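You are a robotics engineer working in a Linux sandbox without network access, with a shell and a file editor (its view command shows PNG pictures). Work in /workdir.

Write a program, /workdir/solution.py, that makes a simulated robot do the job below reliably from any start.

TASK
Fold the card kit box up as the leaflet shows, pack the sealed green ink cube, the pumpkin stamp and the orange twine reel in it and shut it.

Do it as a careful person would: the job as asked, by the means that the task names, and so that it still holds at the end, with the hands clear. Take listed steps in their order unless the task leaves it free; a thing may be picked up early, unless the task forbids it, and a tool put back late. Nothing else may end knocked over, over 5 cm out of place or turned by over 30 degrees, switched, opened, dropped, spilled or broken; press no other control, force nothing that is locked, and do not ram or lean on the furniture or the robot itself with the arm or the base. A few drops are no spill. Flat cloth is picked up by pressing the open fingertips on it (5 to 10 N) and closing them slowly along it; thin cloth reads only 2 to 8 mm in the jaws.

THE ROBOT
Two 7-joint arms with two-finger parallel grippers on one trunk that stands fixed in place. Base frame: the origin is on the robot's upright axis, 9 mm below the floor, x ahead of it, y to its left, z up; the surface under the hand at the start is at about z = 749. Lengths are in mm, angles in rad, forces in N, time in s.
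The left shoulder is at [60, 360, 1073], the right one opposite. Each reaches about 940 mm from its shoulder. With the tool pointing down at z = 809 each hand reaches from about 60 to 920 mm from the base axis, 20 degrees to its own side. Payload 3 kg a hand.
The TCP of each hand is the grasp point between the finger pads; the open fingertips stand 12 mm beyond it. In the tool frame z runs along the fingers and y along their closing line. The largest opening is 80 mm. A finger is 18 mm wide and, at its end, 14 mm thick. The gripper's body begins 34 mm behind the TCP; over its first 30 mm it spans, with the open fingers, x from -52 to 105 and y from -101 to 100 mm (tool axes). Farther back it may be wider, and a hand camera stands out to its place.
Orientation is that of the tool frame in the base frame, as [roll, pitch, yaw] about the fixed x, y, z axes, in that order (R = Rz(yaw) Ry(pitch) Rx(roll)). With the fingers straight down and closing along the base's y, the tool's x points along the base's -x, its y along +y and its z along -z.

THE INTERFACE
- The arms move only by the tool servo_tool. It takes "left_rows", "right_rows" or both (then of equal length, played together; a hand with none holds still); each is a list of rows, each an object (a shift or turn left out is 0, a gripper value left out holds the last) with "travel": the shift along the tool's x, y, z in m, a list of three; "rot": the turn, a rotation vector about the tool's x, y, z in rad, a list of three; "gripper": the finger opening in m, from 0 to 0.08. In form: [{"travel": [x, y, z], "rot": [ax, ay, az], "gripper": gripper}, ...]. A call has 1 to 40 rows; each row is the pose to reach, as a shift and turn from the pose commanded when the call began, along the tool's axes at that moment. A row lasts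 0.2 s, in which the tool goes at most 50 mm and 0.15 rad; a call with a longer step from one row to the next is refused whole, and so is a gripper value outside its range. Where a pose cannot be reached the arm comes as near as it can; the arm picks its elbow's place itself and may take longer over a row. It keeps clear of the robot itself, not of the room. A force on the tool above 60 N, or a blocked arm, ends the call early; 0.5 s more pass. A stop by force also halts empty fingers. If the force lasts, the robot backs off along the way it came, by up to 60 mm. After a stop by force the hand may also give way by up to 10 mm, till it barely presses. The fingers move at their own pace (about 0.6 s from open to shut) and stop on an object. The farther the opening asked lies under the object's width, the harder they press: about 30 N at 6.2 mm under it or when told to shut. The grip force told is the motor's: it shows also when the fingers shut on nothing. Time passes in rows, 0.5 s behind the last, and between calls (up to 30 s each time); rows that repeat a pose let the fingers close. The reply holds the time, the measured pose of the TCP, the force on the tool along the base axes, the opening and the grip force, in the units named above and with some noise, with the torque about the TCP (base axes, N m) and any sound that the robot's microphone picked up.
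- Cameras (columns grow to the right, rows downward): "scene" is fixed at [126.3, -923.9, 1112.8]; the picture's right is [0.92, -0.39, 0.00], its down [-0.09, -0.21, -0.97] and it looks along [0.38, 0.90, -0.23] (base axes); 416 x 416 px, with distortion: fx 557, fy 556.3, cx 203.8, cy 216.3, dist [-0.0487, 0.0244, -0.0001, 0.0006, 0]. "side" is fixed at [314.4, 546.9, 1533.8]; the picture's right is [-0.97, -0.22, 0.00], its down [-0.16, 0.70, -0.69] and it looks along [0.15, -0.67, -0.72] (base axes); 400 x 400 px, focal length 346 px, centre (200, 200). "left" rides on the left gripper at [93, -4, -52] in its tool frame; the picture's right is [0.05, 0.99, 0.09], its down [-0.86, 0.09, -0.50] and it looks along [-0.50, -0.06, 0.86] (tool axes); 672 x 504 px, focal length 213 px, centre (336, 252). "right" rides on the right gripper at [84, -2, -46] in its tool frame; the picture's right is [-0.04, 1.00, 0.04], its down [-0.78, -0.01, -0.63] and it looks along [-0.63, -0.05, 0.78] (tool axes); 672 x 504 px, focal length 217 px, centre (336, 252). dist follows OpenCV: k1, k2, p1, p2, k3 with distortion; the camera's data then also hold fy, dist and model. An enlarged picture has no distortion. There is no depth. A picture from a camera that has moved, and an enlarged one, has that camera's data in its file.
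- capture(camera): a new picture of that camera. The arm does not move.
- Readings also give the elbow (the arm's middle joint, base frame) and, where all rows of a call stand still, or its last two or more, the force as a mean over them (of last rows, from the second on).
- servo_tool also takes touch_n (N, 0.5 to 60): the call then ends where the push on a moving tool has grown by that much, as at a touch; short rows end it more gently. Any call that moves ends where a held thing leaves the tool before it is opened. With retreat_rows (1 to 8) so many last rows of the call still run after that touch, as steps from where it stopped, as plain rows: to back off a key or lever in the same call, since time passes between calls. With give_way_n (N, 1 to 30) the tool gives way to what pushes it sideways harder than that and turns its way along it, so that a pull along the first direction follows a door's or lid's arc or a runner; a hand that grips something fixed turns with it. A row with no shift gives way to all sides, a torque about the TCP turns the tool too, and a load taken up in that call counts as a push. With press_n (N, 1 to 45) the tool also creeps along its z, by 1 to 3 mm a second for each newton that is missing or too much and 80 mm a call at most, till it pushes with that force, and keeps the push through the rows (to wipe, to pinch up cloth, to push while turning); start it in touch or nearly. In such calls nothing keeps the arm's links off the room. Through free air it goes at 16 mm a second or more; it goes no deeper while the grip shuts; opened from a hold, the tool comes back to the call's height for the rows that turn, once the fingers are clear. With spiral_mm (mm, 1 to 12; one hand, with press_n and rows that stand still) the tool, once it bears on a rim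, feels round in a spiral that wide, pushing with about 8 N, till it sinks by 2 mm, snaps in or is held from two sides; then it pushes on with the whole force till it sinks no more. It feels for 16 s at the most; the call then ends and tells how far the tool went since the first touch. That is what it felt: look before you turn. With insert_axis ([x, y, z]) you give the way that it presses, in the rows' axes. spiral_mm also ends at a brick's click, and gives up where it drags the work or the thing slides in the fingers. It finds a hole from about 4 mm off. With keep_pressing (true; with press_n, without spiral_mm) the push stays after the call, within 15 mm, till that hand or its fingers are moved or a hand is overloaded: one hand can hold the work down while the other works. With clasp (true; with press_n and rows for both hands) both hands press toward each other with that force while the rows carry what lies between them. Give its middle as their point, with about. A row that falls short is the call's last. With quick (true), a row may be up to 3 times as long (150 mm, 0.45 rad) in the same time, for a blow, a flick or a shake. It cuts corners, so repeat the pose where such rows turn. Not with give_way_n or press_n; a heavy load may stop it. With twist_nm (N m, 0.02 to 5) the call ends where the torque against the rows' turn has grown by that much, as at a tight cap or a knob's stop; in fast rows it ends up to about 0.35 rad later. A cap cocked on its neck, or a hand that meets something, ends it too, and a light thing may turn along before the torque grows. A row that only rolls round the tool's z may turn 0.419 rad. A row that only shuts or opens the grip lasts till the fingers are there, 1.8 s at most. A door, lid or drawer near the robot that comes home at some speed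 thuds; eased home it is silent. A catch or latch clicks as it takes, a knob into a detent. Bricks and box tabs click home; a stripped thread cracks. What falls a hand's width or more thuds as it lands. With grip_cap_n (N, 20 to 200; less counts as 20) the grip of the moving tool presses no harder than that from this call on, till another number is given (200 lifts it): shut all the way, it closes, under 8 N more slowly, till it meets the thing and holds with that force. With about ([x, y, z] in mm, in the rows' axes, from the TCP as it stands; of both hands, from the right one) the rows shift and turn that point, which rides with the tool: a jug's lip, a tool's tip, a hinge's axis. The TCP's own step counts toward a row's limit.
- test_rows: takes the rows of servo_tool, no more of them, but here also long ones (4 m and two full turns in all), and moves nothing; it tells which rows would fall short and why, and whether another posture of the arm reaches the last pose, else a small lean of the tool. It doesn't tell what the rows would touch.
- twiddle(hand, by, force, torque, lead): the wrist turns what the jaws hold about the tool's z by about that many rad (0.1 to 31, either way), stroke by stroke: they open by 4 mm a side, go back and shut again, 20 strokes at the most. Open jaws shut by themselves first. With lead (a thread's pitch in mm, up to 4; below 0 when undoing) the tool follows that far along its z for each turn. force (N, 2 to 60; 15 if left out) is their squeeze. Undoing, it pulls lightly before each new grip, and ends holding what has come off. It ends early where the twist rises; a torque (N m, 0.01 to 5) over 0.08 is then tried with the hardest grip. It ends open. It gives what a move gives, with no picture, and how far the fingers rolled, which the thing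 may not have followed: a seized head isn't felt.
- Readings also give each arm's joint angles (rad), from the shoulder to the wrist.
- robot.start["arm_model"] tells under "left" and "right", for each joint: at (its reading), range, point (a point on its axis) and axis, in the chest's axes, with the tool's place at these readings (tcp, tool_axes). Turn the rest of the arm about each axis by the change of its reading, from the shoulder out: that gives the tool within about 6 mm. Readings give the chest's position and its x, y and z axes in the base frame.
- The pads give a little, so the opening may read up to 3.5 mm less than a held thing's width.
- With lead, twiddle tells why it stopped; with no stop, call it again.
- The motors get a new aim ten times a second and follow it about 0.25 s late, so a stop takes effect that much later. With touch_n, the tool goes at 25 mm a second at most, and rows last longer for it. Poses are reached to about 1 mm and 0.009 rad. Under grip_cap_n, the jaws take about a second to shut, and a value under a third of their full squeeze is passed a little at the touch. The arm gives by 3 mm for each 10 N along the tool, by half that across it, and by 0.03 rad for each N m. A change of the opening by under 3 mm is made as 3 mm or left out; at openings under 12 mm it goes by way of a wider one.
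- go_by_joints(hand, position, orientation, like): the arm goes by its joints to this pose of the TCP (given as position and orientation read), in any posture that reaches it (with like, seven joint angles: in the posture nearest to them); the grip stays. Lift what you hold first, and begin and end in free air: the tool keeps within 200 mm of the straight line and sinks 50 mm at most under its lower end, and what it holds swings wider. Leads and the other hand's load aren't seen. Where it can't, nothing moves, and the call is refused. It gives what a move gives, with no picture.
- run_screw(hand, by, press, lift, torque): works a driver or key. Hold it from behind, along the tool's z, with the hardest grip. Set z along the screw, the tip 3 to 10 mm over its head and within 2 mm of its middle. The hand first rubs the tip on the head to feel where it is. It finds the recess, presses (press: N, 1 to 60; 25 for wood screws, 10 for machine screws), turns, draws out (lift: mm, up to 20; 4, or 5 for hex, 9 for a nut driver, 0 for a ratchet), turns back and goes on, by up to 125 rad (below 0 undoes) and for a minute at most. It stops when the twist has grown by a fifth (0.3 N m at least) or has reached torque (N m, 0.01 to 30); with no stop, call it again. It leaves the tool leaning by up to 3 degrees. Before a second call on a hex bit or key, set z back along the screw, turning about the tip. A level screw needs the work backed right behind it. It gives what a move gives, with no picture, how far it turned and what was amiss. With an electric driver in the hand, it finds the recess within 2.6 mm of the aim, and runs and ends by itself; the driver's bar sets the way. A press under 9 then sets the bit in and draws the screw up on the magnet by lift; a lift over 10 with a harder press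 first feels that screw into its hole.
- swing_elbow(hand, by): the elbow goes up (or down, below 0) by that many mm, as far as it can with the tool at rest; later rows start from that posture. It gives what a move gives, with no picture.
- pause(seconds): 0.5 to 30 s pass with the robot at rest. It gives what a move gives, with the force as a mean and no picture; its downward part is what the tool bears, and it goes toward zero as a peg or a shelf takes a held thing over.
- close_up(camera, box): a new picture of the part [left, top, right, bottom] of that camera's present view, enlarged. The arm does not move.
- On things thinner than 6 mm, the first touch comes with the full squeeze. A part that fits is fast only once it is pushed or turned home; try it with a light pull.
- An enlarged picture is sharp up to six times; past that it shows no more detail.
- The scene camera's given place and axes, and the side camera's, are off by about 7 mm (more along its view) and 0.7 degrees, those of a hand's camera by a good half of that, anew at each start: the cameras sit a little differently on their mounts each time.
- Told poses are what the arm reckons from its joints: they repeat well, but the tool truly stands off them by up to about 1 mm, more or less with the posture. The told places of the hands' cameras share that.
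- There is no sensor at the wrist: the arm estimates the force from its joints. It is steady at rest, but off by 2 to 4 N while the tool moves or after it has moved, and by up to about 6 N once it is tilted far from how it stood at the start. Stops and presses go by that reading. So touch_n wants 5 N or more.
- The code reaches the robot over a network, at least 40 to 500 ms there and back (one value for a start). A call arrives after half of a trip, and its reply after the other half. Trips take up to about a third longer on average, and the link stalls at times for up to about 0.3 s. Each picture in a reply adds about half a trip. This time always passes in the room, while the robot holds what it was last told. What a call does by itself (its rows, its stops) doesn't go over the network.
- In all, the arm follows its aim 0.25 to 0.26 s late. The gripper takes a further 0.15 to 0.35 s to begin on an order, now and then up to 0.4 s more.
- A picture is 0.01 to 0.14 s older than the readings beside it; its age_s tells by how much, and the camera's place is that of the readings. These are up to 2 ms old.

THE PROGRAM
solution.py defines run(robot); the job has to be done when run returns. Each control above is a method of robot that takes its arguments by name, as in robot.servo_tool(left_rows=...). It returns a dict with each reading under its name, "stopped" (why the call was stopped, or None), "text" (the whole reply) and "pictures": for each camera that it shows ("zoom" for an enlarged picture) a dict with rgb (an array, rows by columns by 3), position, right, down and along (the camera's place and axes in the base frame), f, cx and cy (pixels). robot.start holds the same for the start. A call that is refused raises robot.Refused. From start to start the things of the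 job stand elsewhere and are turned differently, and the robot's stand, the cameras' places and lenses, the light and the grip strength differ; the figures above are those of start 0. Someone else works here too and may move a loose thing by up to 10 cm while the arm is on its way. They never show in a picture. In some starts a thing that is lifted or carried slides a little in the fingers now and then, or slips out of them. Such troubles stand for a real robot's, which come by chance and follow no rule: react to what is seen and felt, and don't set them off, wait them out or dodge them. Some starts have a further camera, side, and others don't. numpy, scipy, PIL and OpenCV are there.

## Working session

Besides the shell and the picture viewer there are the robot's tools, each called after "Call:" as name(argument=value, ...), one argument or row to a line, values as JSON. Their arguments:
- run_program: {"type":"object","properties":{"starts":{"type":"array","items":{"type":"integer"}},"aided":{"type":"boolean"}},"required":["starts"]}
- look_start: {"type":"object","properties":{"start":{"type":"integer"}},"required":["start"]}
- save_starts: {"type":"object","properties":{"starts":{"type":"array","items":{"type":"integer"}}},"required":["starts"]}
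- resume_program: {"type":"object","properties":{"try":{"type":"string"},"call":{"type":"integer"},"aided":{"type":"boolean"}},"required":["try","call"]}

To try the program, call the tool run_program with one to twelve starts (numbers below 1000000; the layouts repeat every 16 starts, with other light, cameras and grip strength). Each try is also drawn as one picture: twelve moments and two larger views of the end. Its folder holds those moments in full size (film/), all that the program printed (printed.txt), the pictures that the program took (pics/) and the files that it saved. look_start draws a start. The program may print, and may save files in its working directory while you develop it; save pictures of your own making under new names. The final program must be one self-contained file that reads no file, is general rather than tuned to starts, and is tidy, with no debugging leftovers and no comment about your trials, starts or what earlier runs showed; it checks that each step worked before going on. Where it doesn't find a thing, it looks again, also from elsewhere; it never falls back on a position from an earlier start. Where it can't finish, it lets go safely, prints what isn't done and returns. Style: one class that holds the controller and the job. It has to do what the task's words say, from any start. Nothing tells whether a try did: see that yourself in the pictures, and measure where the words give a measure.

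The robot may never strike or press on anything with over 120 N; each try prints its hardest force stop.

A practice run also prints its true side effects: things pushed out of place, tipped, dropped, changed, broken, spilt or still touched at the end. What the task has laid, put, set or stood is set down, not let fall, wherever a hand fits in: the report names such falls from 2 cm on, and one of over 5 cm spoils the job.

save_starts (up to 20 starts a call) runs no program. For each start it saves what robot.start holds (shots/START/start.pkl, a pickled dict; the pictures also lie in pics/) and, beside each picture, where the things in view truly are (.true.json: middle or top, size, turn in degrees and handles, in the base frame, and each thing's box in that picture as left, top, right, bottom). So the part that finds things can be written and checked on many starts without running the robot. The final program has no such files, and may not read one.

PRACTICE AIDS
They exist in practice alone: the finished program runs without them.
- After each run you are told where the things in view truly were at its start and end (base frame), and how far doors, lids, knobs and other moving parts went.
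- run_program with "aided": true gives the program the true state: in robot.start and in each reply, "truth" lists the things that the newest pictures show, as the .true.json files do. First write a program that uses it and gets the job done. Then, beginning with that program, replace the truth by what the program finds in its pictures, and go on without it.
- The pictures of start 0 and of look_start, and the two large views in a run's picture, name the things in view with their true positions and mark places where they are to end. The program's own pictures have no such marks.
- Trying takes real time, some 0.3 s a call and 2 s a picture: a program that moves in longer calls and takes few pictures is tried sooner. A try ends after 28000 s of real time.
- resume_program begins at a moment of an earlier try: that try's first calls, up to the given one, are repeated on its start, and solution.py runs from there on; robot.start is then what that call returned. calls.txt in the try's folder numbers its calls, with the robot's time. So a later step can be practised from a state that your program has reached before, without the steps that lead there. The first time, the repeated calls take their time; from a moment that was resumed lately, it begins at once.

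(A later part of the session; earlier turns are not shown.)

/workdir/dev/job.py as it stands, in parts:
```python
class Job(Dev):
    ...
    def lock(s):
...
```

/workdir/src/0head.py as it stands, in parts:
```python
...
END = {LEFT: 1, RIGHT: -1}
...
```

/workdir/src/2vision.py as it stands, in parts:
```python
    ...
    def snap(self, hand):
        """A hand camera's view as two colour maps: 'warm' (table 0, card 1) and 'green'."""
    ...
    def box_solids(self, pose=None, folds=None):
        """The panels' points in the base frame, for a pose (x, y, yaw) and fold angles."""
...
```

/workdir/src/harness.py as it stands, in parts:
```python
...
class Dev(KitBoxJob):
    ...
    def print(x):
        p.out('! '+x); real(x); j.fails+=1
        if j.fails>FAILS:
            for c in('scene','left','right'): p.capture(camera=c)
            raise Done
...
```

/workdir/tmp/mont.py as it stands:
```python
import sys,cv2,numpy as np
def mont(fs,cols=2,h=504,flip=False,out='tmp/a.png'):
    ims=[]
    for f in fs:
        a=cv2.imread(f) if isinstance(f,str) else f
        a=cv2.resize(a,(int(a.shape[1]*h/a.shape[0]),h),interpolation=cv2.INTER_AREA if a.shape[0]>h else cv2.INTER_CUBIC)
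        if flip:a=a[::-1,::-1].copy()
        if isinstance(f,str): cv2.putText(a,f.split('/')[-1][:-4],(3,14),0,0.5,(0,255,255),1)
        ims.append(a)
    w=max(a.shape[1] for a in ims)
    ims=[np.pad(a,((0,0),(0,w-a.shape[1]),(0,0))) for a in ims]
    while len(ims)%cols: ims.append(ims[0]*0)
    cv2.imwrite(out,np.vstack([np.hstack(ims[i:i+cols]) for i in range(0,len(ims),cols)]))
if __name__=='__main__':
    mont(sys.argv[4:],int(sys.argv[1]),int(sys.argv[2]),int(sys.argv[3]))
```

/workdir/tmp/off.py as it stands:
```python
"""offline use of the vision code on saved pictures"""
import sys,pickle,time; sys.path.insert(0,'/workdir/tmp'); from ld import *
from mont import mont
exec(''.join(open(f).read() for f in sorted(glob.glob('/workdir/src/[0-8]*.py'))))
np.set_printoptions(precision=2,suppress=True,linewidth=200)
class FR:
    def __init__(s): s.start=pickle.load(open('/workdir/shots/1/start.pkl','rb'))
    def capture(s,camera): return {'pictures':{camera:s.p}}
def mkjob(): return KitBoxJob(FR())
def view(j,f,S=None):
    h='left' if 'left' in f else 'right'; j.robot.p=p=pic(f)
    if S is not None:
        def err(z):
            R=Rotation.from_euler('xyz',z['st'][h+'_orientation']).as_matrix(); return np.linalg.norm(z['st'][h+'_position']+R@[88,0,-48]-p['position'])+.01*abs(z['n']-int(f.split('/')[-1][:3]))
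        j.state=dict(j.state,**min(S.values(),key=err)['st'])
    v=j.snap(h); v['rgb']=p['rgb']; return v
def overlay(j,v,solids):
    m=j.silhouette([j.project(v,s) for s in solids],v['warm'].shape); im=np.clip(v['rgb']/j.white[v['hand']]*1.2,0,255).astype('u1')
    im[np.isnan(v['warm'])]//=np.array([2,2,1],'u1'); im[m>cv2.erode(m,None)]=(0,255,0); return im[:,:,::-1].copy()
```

```bash
cd /workdir; tmp/c 072 21 '^213 ' 6 1; tmp/c 072 21 'did not click' 22 1 | grep -v "press:2[67][39]"; tmp/c 072 16 'should' 6 1;  tmp/c 072 16 'did not click' 19 1 | head -14
```

```text
== 21
207 press:269 r[ 0.5 -42.6 23.8] F[1 -1 -2] g59.9 w-1.0 |
208 press:273 r[ 0.6 -42.3 16.1] F[3 -2 18] g59.9 w-1.0 |
209 press:278 r[ 0.6 -42.3 16.] F[1 -2 23] g59.9 w-1.0 |
210 hold_far_side:856 l[68.6 23.6 33.6] F[0 2 1] g80.1 w-1.0 |
211 hold_far_side:857 l[39.1 23.8 32.6] F[7 2 4] g80.1 w-1.1 | Rs=90
212 press:269 l[38.9 24. 32.1] F[7 1 4] g80.1 w-1.1 |
213 press:273 l[38. 24.3 20.2] F[13 1 27] g79.0 w-1.1 | Rs=92
== 21
249 roll_inner_wall:892 r[-85.2 -70.4 52.7] F[0 -3 2] g79.5 w-1.7 |
250 roll_inner_wall:893 r[-50.2 -62.7 53.6] F[-7 -6 0] g80.1 w-1.7 | Ls=92 Rfe=60 fw=2
251 roll_inner_wall:894 r[-42.4 -26.1 43.3] F[-4 -4 2] g80.1 w-1.3 |
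252 release:283 l[38.3 24.1 27.2] F[2 4 -1] g80.1 w-1.1 | Ls=90 fw=6 box[505 232 753 -1 2]
253 release:285 l[35.1 153.8 115.1] F[0 3 0] g80.1 w-0.9 | Rs=61 Ls=61 fw=13 box[514 275 750 23 0]
254 lock_inner_wall:906 r[ 1.3 -71.7 51.4] F[-1 -2 0] g79.5 w-1.2 |
255 lock_inner_wall:907 r[ 1.8 -64.2 32.] F[-1 -1 1] g39.5 w-1.3 | Ls=60 Lfe=39 fw=18 box[514 294 750 23 0]
256 lock_inner_wall:909 r[ 2.3 -61.9 31.4] F[-1 -1 6] g24.4 w-1.3 | Ls=57 Lfe=31 fw=15 wt=40 iw=12 box[510 296 750 26 0]
257 lock_inner_wall:911 r[ 1.6 -62.5 22.2] F[-1 -2 2] g28.3 w-1.3 | Ls=53 fw=11 wt=38 iw=3
258 lock_inner_wall:912 r[ 1.4 -61.3 24.8] F[-1 0 5] g15.4 w-1.3 | Ls=47 fw=14 wt=50 iw=12 box[519 292 750 21 0]
259 lock_inner_wall:913 r[ 3. -61.2 16.1] F[-2 -6 20] g15.7 w-1.3 | Ls=56 Lfe=27 fw=6 iw=20 box[521 294 754 20 4]
260 lock_inner_wall:914 r[ 2.4 -60.5 18.5] F[0 -1 6] g15.1 w-1.3 | wt=53 box[521 294 750 20 0]
261 lock_inner_wall:911 r[ 2. -62.8 22.7] F[0 -1 4] g28.3 w-1.3 | Ls=52 Lfe=35 fw=12 wt=32 iw=6
262 lock_inner_wall:912 r[ 2.3 -62.3 23.7] F[0 0 7] g10.4 w-1.3 | Ls=48 Lfe=32 wt=51 iw=17 box[536 286 750 11 0]
263 lock_inner_wall:913 r[ 2.8 -61.4 14.6] F[-4 -2 18] g11.8 w-1.3 | Ls=57 Lfe=28 fw=5 wt=53 iw=19 box[539 288 755 10 5]
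264 lock_inner_wall:914 r[ 2.7 -60.5 17.] F[-3 0 6] g11.2 w-1.3 | box[539 289 751 10 1]
265 lock_inner_wall:911 r[ 1.4 -62.2 22.5] F[0 0 0] g28.0 w-1.3 | Ls=55 Lfe=39 fw=12 wt=29 iw=7 box[537 289 750 6 0]
266 lock_inner_wall:912 r[ 2.2 -62.1 24.1] F[-1 2 3] g2.8 w-1.3 | Lfe=32 fw=6 wt=60 iw=23 box[554 278 750 -1 0]
267 lock_inner_wall:913 r[ 3.1 -62. 18.9] F[-6 -8 29] g2.8 w-1.3 | Ls=60 Lfe=29 fw=1 wt=52 iw=37 box[555 280 751 -1 1]
268 lock_inner_wall:914 r[ 2.9 -61.2 20.] F[-1 1 3] g2.8 w-1.3 | iw=35
269 lock_inner_wall:917 r[ 3.3 -61.5 18.9] F[0 0 1] g39.8 w-1.3 | Lfe=33 fw=6 wt=30 iw=15 box[559 291 750 -4 0]
270 lock_inner_wall:918 r[ 1.8 -62.8 82.1] F[-1 0 -1] g39.8 w-1.2 | Ls=58 Lfe=45 fw=12 box[556 289 750 -5 0]
! fold_front: the tabs did not click into their slots
== 16
190 crease_front_wall:873 r[-24.5 -120.1 43.4] F[2 -2 0] g10.5 w-1.0 | Rs=90 fw=5 wt=50 iw=15
191 crease_front_wall:875 r[-24.9 -122.9 42.3] F[1 -3 0] g2.8 w-1.0 |
192 crease_front_wall:878 r[-27.9 -63.2 82.2] F[-8 -9 0] g3.0 w-0.9 | Rs=84 Ls=55 Rfe=91 Lfe=92 fw=91 wt=9 iw=-9 box[520 134 750 2 0]
193 crease_front_wall:880 r[-24.9 -77. 83.8] F[0 0 0] g40.2 w-0.9 | Rfe=84 Lfe=68 fw=57 wt=24 iw=0
194 crease_front_wall:881 r[-24.8 -107.3 118.5] F[0 0 -2] g80.0 w-0.8 | Rfe=80 Lfe=62 fw=46
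~ locate q0.64 err[4. -1.5 -1.2] Ls=62/55 wt=18/24
! fold_front: the box does not look as it should
== 16
218 release:283 l[37.1 24.8 26.4] F[-1 1 -1] g80.0 w-1.2 | Rs=90 box[500 135 750 0 0]
219 release:285 l[34.4 154.9 116.1] F[-4 1 -3] g80.0 w-0.9 | Rs=88
220 lock_inner_wall:906 r[ 1.5 -72.1 51.1] F[-1 1 1] g80.0 w-1.3 | Ls=88 wt=83 iw=29 box[505 131 750 1 0]
221 lock_inner_wall:907 r[ 1.2 -64.7 32.] F[0 -3 1] g58.8 w-1.4 | Rs=72 Ls=72 Rfe=82 Lfe=82 fw=67 wt=60 iw=21 box[505 126 750 1 0]
222 lock_inner_wall:909 r[ 1.8 -63.5 30.4] F[0 -3 7] g28.5 w-1.4 | Rs=70 Ls=70 Rfe=89 Lfe=89 fw=75 wt=49 iw=30 box[505 136 750 1 0]
223 lock_inner_wall:911 r[ 1.6 -63.4 29.] F[-3 -6 18] g27.0 w-1.4 | Rfe=82 Lfe=82 fw=69 wt=42 iw=44 box[505 139 750 1 0]
224 lock_inner_wall:912 r[ 1.7 -63.6 28.7] F[-3 -7 19] g26.8 w-1.4 |
225 lock_inner_wall:913 r[ 1.8 -58.8 21.8] F[-1 -1 35] g25.5 w-1.4 | Rs=73 Ls=73 Rfe=85 Lfe=85 fw=74 wt=15 iw=79
226 lock_inner_wall:914 r[ 1.5 -59.2 21.6] F[1 -1 1] g25.0 w-1.4 |
227 lock_inner_wall:911 r[ 2.1 -62.4 24.7] F[-1 -1 8] g28.8 w-1.4 | fw=71 wt=34 iw=59 box[506 137 750 0 0]
228 lock_inner_wall:912 r[ 1.9 -64.6 23.7] F[-1 -5 7] g22.2 w-1.4 | fw=72 wt=9 iw=86 box[506 139 755 0 4]
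229 lock_inner_wall:913 r[ 2.3 -60.5 20.6] F[-3 -4 34] g23.0 w-1.4 | Rs=74 Ls=74 box[506 140 750 0 0]
230 lock_inner_wall:914 r[ 2.1 -60.7 20.2] F[-1 -2 2] g23.0 w-1.4 | wt=11 iw=88
```

```bash
cd /workdir; tmp/c 072 19 'far side stands' 20 1 | head -18; tmp/c 072 19 '^! stopped' 9 1; tmp/c 072 19 '^! stopped in row 1' 2 1; tmp/c 072 19 '^# 6' 22 1 | grep -v "press:2[67][39]"|head -12;  tmp/c 072 19 'flap stands' 50 1 | grep -E "fold_flap|press:278|locate"; tmp/c 072 21 'far wing stands' 40 1 | head -19
```

```text
== 19
91 press:269 r[-0.1 -42.4 24.5] F[-1 -1 1] g59.6 w-1.0 |
92 press:273 r[ 0.1 -42.4 16.2] F[1 0 28] g59.3 w-1.0 |
93 press:278 r[ 0.1 -42.4 16.1] F[-1 -3 39] g59.3 w-1.0 |
94 pry:787 l[88.5 44.1 23.7] F[-4 0 0] g73.6 w-1.0 |
95 feel:289 l[88.6 43.8 15.7] F[-1 -1 4] g73.6 w-1.0 |
96 pry:791 l[85.8 44.1 17.3] F[-1 -2 -2] g73.6 w-1.0 |
97 pry:795 l[77.3 45. 18.2] F[1 -1 3] g73.8 w-1.0 |
98 pry:795 l[72. 44.1 18.3] F[1 0 3] g74.1 w-1.0 |
99 pry:795 l[67. 44.1 18.4] F[2 2 3] g74.1 w-1.1 |
100 pry:800 l[66.3 44.5 23.9] F[-2 0 -1] g73.6 w-1.0 |
101 pry:801 l[76.4 44.2 18.] F[-4 1 6] g73.6 w-1.0 |
102 pry:802 l[67.9 44.4 18.1] F[3 1 4] g74.1 w-1.1 |
103 pry:803 l[60.1 44.8 40.] F[-2 0 -1] g73.6 w-1.0 |
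104 pry:804 l[80.8 45.2 18.1] F[-4 -2 1] g73.6 w-1.0 |
105 fold_side:821 l[35.9 45.2 41.5] F[0 -2 0] g49.7 w-1.0 |
106 fold_side:823 l[79.2 44.9 84.4] F[-2 -1 0] g49.7 w-0.9 |
107 release:283 r[ 0.3 -42.4 23.7] F[0 0 0] g59.6 w-1.0 |
== 19
225 roll_inner_wall:891 r[-82.7 -139.4 54.1] F[0 2 0] g80.0 w-2.1 |
226 roll_inner_wall:892 r[-85.4 -71. 52.7] F[1 -3 0] g80.0 w-1.9 | Rfe=87 Lfe=84 fw=77 wt=29
227 roll_inner_wall:893 r[-48.9 -62. 54.7] F[-1 -4 1] g80.0 w-1.8 | Ls=90 Rfe=89 Lfe=89 fw=87 wt=32 iw=2
228 roll_inner_wall:894 r[-40.2 -24.9 44.4] F[0 -3 6] g80.0 w-1.3 | Rs=89 Rfe=95 fw=91 wt=90 iw=12
229 release:283 l[42.9 23.7 27.9] F[0 1 1] g79.8 w-1.1 |
230 release:285 l[40.3 152.5 118.2] F[-1 -1 -1] g79.8 w-0.9 |
231 lock_inner_wall:906 r[ 2.4 -71.6 52.9] F[-2 2 5] g80.0 w-1.2 | Rfe=92 wt=98 box[522 145 733 5 0]
232 lock_inner_wall:907 r[ 2.4 -64. 33.2] F[0 0 5] g40.2 w-1.3 | Rfe=90 iw=28 box[522 127 733 4 0]
233 lock_inner_wall:909 r[ 2.4 -63.5 30.5] F[0 -1 2] g22.1 w-1.3 | iw=54 box[524 134 733 2 0]
! stopped in row 3 (right hand): the held thing left the tool; the commanded pose is now the measured one
== 19
266 lock_inner_wall:913 r[ 4. -61.6 14.4] F[1 -5 22] g17.7 w-1.3 | Ls=61 fw=7 wt=94 iw=22 box[549 165 740 -7 7]
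267 lock_inner_wall:914 r[ 4.7 -61.1 15.5] F[0 -1 3] g3.2 w-1.3 | Rs=60 Rfe=59 Lfe=60 fw=2 wt=74 iw=19 box[551 175 734 -7 1]
! stopped in row 1 (right hand): the held thing left the tool; the commanded pose is now the measured one
== 19
300 crease_front_wall:878 r[-26.7 -63.1 84.] F[-6 -7 1] g3.0 w-0.9 | Rs=84 Ls=55 Rfe=91 Lfe=95 fw=91 wt=19 iw=-20 box[547 182 733 -7 0]
301 crease_front_wall:880 r[-25.1 -77.3 84.] F[0 0 0] g40.0 w-0.9 | Rfe=82 Lfe=61 fw=48 wt=41 iw=-1
302 crease_front_wall:881 r[-25.2 -107.1 118.5] F[1 0 1] g80.0 w-0.9 | fw=45
~ locate q0.76 err[0.1 -0. 0.4] wt=29/41 iw=10/-1
305 roll_inner_wall:891 r[-82. -139.2 54.7] F[0 0 1] g80.0 w-1.9 |
306 roll_inner_wall:892 r[-84.6 -70.6 53.4] F[2 -2 0] g80.0 w-1.7 | Rfe=85 Lfe=82 fw=65 wt=54 iw=3
307 roll_inner_wall:893 r[-48.7 -62.1 54.6] F[-3 -2 0] g80.0 w-1.7 | Ls=92 Lfe=89 fw=72 wt=59 iw=4
308 roll_inner_wall:894 r[-40.7 -25.4 44.9] F[-2 -2 7] g80.0 w-1.2 | Rs=88 Rfe=97 fw=91 wt=79 iw=25
309 release:283 l[41.2 22.3 26.9] F[1 -1 1] g79.8 w-1.1 | Rfe=91 wt=84 iw=22
310 release:285 l[38.6 152. 113.] F[1 -2 0] g79.8 w-0.9 | Ls=89 Rfe=90 wt=86
311 lock_inner_wall:906 r[ 2.4 -71.7 52.8] F[1 1 4] g80.0 w-1.2 | wt=91 box[553 183 733 -5 0]
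~ locate q0.92 err[-0.2 -0.1 -0.1] bw=11/-0?
374 press:278 r[-1.2 132.1 16.7] F[1 1 37] g60.0 w-1.1 |
375 fold_flap:1012 l[-0.7 280.9 19.4] F[0 0 0] g49.7 w-1.2 |
376 fold_flap:1013 l[-0. 220.7 16.7] F[-3 4 9] g49.7 w-1.3 | fl=170
377 fold_flap:1015 l[-0. 270.5 79.5] F[-2 -1 1] g49.7 w-1.1 | fl=92
~ locate q0.90 err[-0.2 -0.4 -0.2] Lw=47/42 fl=32/92
== 21
358 pry:800 l[ 0.5 222.5 19.3] F[0 16 0] g77.3 w-1.1 | lid=2 fl=2
359 pry:801 l[ 0.8 227.4 16.4] F[-1 2 1] g73.9 w-1.1 | lid=0
360 pry:802 l[ 0.8 224. 16.3] F[0 16 -1] g77.3 w-1.1 |
361 pry:803 l[ 0.7 212.9 26.] F[1 14 3] g77.3 w-1.2 | Lfe=91 fl=38 box[525 127 749 0 0]
362 pry:804 l[ 0.9 228.4 17.] F[1 2 0] g74.2 w-1.1 | fl=15
363 crease_back_wall:992 l[ 0.9 191.5 27.2] F[0 4 4] g75.3 w-1.2 | fl=90
364 crease_back_wall:994 l[ 0.6 225.1 34.5] F[0 4 2] g10.9 w-1.1 | fl=87
365 crease_back_wall:996 l[ 0.6 227.2 34.3] F[1 3 4] g2.5 w-1.1 | fl=91
366 crease_back_wall:999 l[ 0.3 63.5 198.2] F[0 3 3] g2.5 w-0.5 | lid=11 fl=-1
367 crease_back_wall:1000 l[ 0.6 227.8 34.6] F[-4 5 14] g2.5 w-1.1 | lid=-1 fl=90
368 crease_back_wall:1001 l[ 0.8 227.8 34.8] F[2 3 0] g40.3 w-1.1 | fl=41
369 crease_back_wall:1002 l[-0. 244.6 82.] F[0 2 0] g50.4 w-0.9 |
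370 release:283 r[ 1. -76.3 60.6] F[1 1 -2] g69.7 w-1.1 |
371 stand_by:296 l[-0.2 235. 161.8] F[1 2 1] g80.1 w-1.0 r[ 0.4 -76.2 132.] F[0 0 1] g79.5 w-0.9 |
~ locate q0.90 err[0. -0.2 -0.2] bw=9/-0? Rw=66/0
# 8 fold_lid_rims() call 373 t598 elbow573
374 fold_lid_rims:1035 r[-0.2 132.5 87.8] F[-2 -2 0] g59.6 w-0.9 | bw=9
375 press:269 r[ 1.4 132. 24.4] F[1 0 2] g59.6 w-1.0 | box[525 128 755 0 5]
```

```bash
cd /workdir
cat >> tmp/off.py <<'EOF'
import base64
def load(d):
    """list of (call, entry, picture file) of a run"""
    S=json.load(open(d+'/states.json'))['pics']; fs=sorted(glob.glob(d+'/pics/*[th].png'))[2:]; ks=[k for k in sorted(S,key=int) if S[k]['cam'] in END]
    assert len(fs)==len(ks),(len(fs),len(ks))
    return {int(k):(S[k],f) for k,f in zip(ks,fs)}
def jobat(P,n,cls=None):
    """job as it was at capture n; its captures replay the saved pictures from there"""
    j=(cls or KitBoxJob)(FR()); e=P[n][0]; j.__dict__.update(pickle.loads(base64.b64decode(e['job']))); j.state=dict(j.state,**e['state']); j.T=P.get(n+1,P[n])[0]['T']
    pics={P[k][0]['cam']:pic(P[k][1]) for k in(n+1,n) if k in P}; j.pics=pics
    j.robot.capture=lambda camera:{'pictures':{camera:pics[camera]}}
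    return j
def show(j): return [overlay(j,dict(j.snap(h),rgb=j.pics[h]['rgb']),j.box_solids()) for h in END if h in j.pics]
EOF
tmp/c 072 16 '^218 ' 22 1 | grep -v "press:2[67][39]\|release:283"; grep -B1 -E "fl=32/92" runs/072_start19/log.txt | cut -c1-30
cat > tmp/t9.py <<'EOF'
from off import *
ims=[]
for a in sys.argv[1:]:
    d,n=a.split(':'); P=load('runs/'+d); n=min(k for k in P if k>=int(n)); j=jobat(P,n); print(n,{k:round(v) for k,v in j.folds.items() if v}); ims+=show(j)
mont(ims,2,400)
EOF
python3 tmp/t9.py 072_start16:195 072_start19:400
```

```text
== 16
~ locate q0.64 err[4. -1.5 -1.2] Ls=62/55 wt=18/24
! fold_front: the box does not look as it should
199 let_go:1300 l[31.7 22.5 95.8] F[-1 2 0] g80.0 w-1.0 r[-25. -107.4 127.2] F[-1 1 -2] g80.0 w-0.8 | Rs=60 Rfe=60 box[500 133 750 0 0]
200 stand_by:296 l[-8.5 232.7 147.4] F[0 2 -2] g80.0 w-0.9 r[ 0.7 -75.6 132.4] F[-2 1 -1] g80.0 w-1.1 |
~ locate q0.79 err[2.4 2.4 -0.4] Rs=66/60 Ls=43/55 Rfe=78/60 Lbe=31/59? iw=6/0 Rw=103/0 Lw=19/0
203 hold_floor:766 r[-0.8 -42.8 80.9] F[0 -1 -2] g60.0 w-1.2 |
206 press:278 r[-0.5 -42.3 15.8] F[3 0 26] g60.0 w-1.2 |
207 hold_far_side:856 l[68.7 22.5 32.9] F[-1 4 -1] g80.0 w-1.1 |
208 hold_far_side:857 l[39.5 23. 33.2] F[3 -1 1] g80.0 w-1.2 | Rs=86 Rfe=82 fw=41
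211 press:278 l[38.4 23.4 20.3] F[12 1 34] g78.8 w-1.2 |
213 release:285 r[-1.5 -92.3 101.9] F[-1 -2 0] g60.0 w-1.1 | Rfe=84
214 roll_inner_wall:891 r[-83.9 -139.1 53.7] F[0 0 0] g80.0 w-2.1 |
215 roll_inner_wall:892 r[-86.3 -70.2 52.3] F[0 -2 -1] g80.0 w-1.9 | Rfe=89 Lfe=88 fw=80 wt=29
216 roll_inner_wall:893 r[-49.8 -62.1 54.2] F[-3 -4 0] g80.0 w-1.9 | Ls=92 Lfe=90 fw=89 wt=31 iw=2
217 roll_inner_wall:894 r[-42.3 -26.3 45.2] F[-5 -7 8] g80.0 w-1.4 | Rs=88 wt=70 iw=35
406 stand_by:296 l[-1.4 234.7 
~ locate q0.90 err[-0.2 -0.4 -
195 {'front wall': 44, 'wall top': 18, 'inner wall': 2, 'far side': 84, 'far front ear': 78, 'far back ear': 61, 'near side': 62, 'near front ear': 60, 'near back ear': 61}
407 {'front wall': 90, 'wall top': 80, 'inner wall': 99, 'back wall': 9, 'lid': -1, 'flap': 92, 'far side': 88, 'far front ear': 90, 'far back ear': 85, 'far wing': 44, 'near side': 88, 'near front ear': 90, 'near back ear': 85, 'near wing': 44}
```

View /workdir/tmp/a.png

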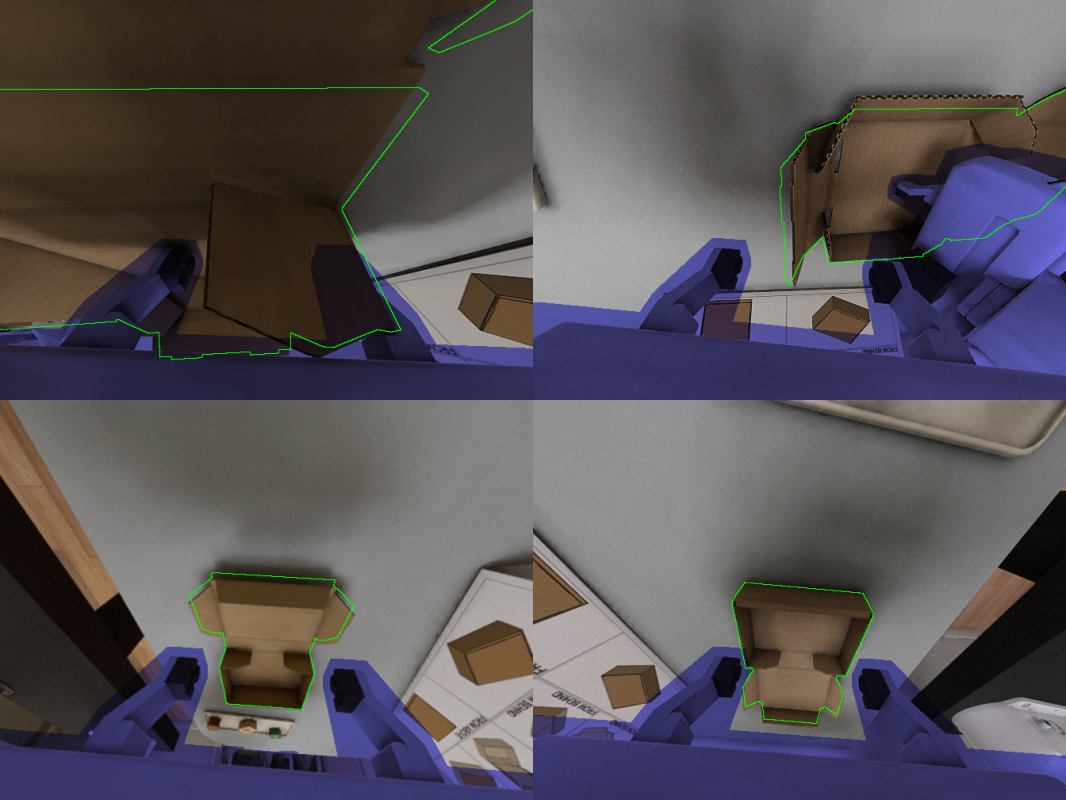

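```bash
cd /workdir; tmp/c 072 21 '^248 ' 20 1 | grep -v "press:2[67][39]"| cut -c1-170; grep -h -A1 "feel:289" runs/072*/log.txt | grep -B1 "pry:791" | grep -oE "[0-9.]+\] F\[[^]]*\]" | sed -E 's/\] F\[ ?[-0-9]+ [-0-9]+//; s/\]//' | paste - - | tr '\n\t' ';>'; cat tmp/hand.py
```

```text
== 21
229 crease_front_wall:878 r[-26.1 -93.1 77.5] F[2 -2 -1] g2.8 w-0.9 | Rs=84 Ls=56 Rfe=83 Lfe=68 fw=56 wt=24 iw=-3 box[519 221 750 0 1]
! stopped in row 11 (left hand):  at 60 N 
! fold_front: stopped in row 11 (left hand):  at 60 N 
230 let_go:1298 r[-26.2 -94.6 76.6] F[2 -1 0] g21.0 w-0.9 | Rfe=80 Lfe=61 fw=45 wt=29 iw=0
231 release:283 r[-26.7 -95.9 84.] F[1 0 2] g21.0 w-0.9 | wt=31
232 release:283 l[36.8 26.3 26.6] F[0 3 -1] g80.1 w-1.0 | Rs=67 Rfe=60 fw=38 box[507 227 752 -1 1]
233 let_go:1300 l[36. 26.3 109.7] F[1 2 -1] g80.1 w-0.9 r[-26. -95.9 108.8] F[2 -1 -2] g21.0 w-0.8 | Rs=61 fw=31 box[504 230 750 -1 0]
234 stand_by:296 l[-1.7 233.5 161.8] F[0 2 -1] g80.1 w-0.9 r[ 0.3 -77.8 131.4] F[1 -2 0] g79.5 w-1.0 |
~ locate q0.88 err[0.7 0.6 -0.4] Rfe=72/60 Lbe=35/59? wt=11/29 iw=13/1 Rw=96/0
237 hold_floor:766 r[-0.6 -41.7 81.5] F[-1 -3 0] g59.4 w-1.1 |
240 press:278 r[-0. -42.2 15.8] F[1 0 24] g59.6 w-1.2 |
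241 hold_far_side:856 l[69.4 22. 33.5] F[0 0 1] g80.1 w-1.1 |
242 hold_far_side:857 l[39.6 22.8 33.3] F[6 3 3] g80.1 w-1.1 | Rs=88 Rfe=80 fw=26
245 press:278 l[39.4 22.7 20.] F[13 4 36] g79.0 w-1.1 |
246 release:283 r[-0.2 -42. 24.1] F[2 -1 -1] g59.4 w-1.2 |
247 release:285 r[-0.4 -92.7 102.] F[0 -1 0] g59.4 w-1.1 |
248 roll_inner_wall:891 r[-83.4 -138.9 54.5] F[0 -1 0] g79.5 w-1.9 | fw=21 box[502 230 749 -1 0]
15.5 5>16. -1;15.5 6>16.1 0;15.4 7>15.7 -2;15.7 7>16.3 1;15.7 4>17.3 -2;15.6 4>17.5 -1;15.4 10>15.8 4;15.4 8>16.1 0;15.8 8>16.2 1;15.5 10>16.2 3;15.3 10>15.7 4;15.8 13>15.8 4;15.5 4>16.3 0;15.4 6>15.7 0;15.7 11>15.9 3;15.2 8>15.5 0;15.6 5>15.4 0;15.6 8>16.4 1;15.2 9>15.9 0;15.8 5>16.1 0;import numpy as np
from scipy.spatial import cKDTree
def box(x0,x1,y0,y1,z0,z1,st=5):
    g=[np.linspace(a,b,max(2,int(abs(b-a)/st)+1)) for a,b in((x0,x1),(y0,y1),(z0,z1))]
    P=np.stack(np.meshgrid(*g,indexing='ij'),-1); m=np.ones(P.shape[:3],bool); m[1:-1,1:-1,1:-1]=0; return P[m]
palm=box(-1,1,-100,100,-98,-34); palm[:,0]*=20+11*(-34-palm[:,2])/64
a,z=np.meshgrid(np.radians(np.arange(0,360,8)),np.arange(-267,-99,6.))
blk=box(-52,-31,-17,17,-100,-55); side=box(0,0,-100,100,-100,-55); side[:,0]=-52+21*np.clip((abs(side[:,1])-17)/83,0,1)
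HAND=np.vstack([palm,blk,side,box(72,105,-25,25,-68,-35),np.c_[44*np.cos(a.ravel()),44*np.sin(a.ravel()),z.ravel()],box(-9,9,-55,55,-34,12,9)])
TREE=cKDTree(HAND)
def gap(p,R,q,S):
    return TREE.query((HAND@R.T+p-q)@S,distance_upper_bound=30)[0].min()
```

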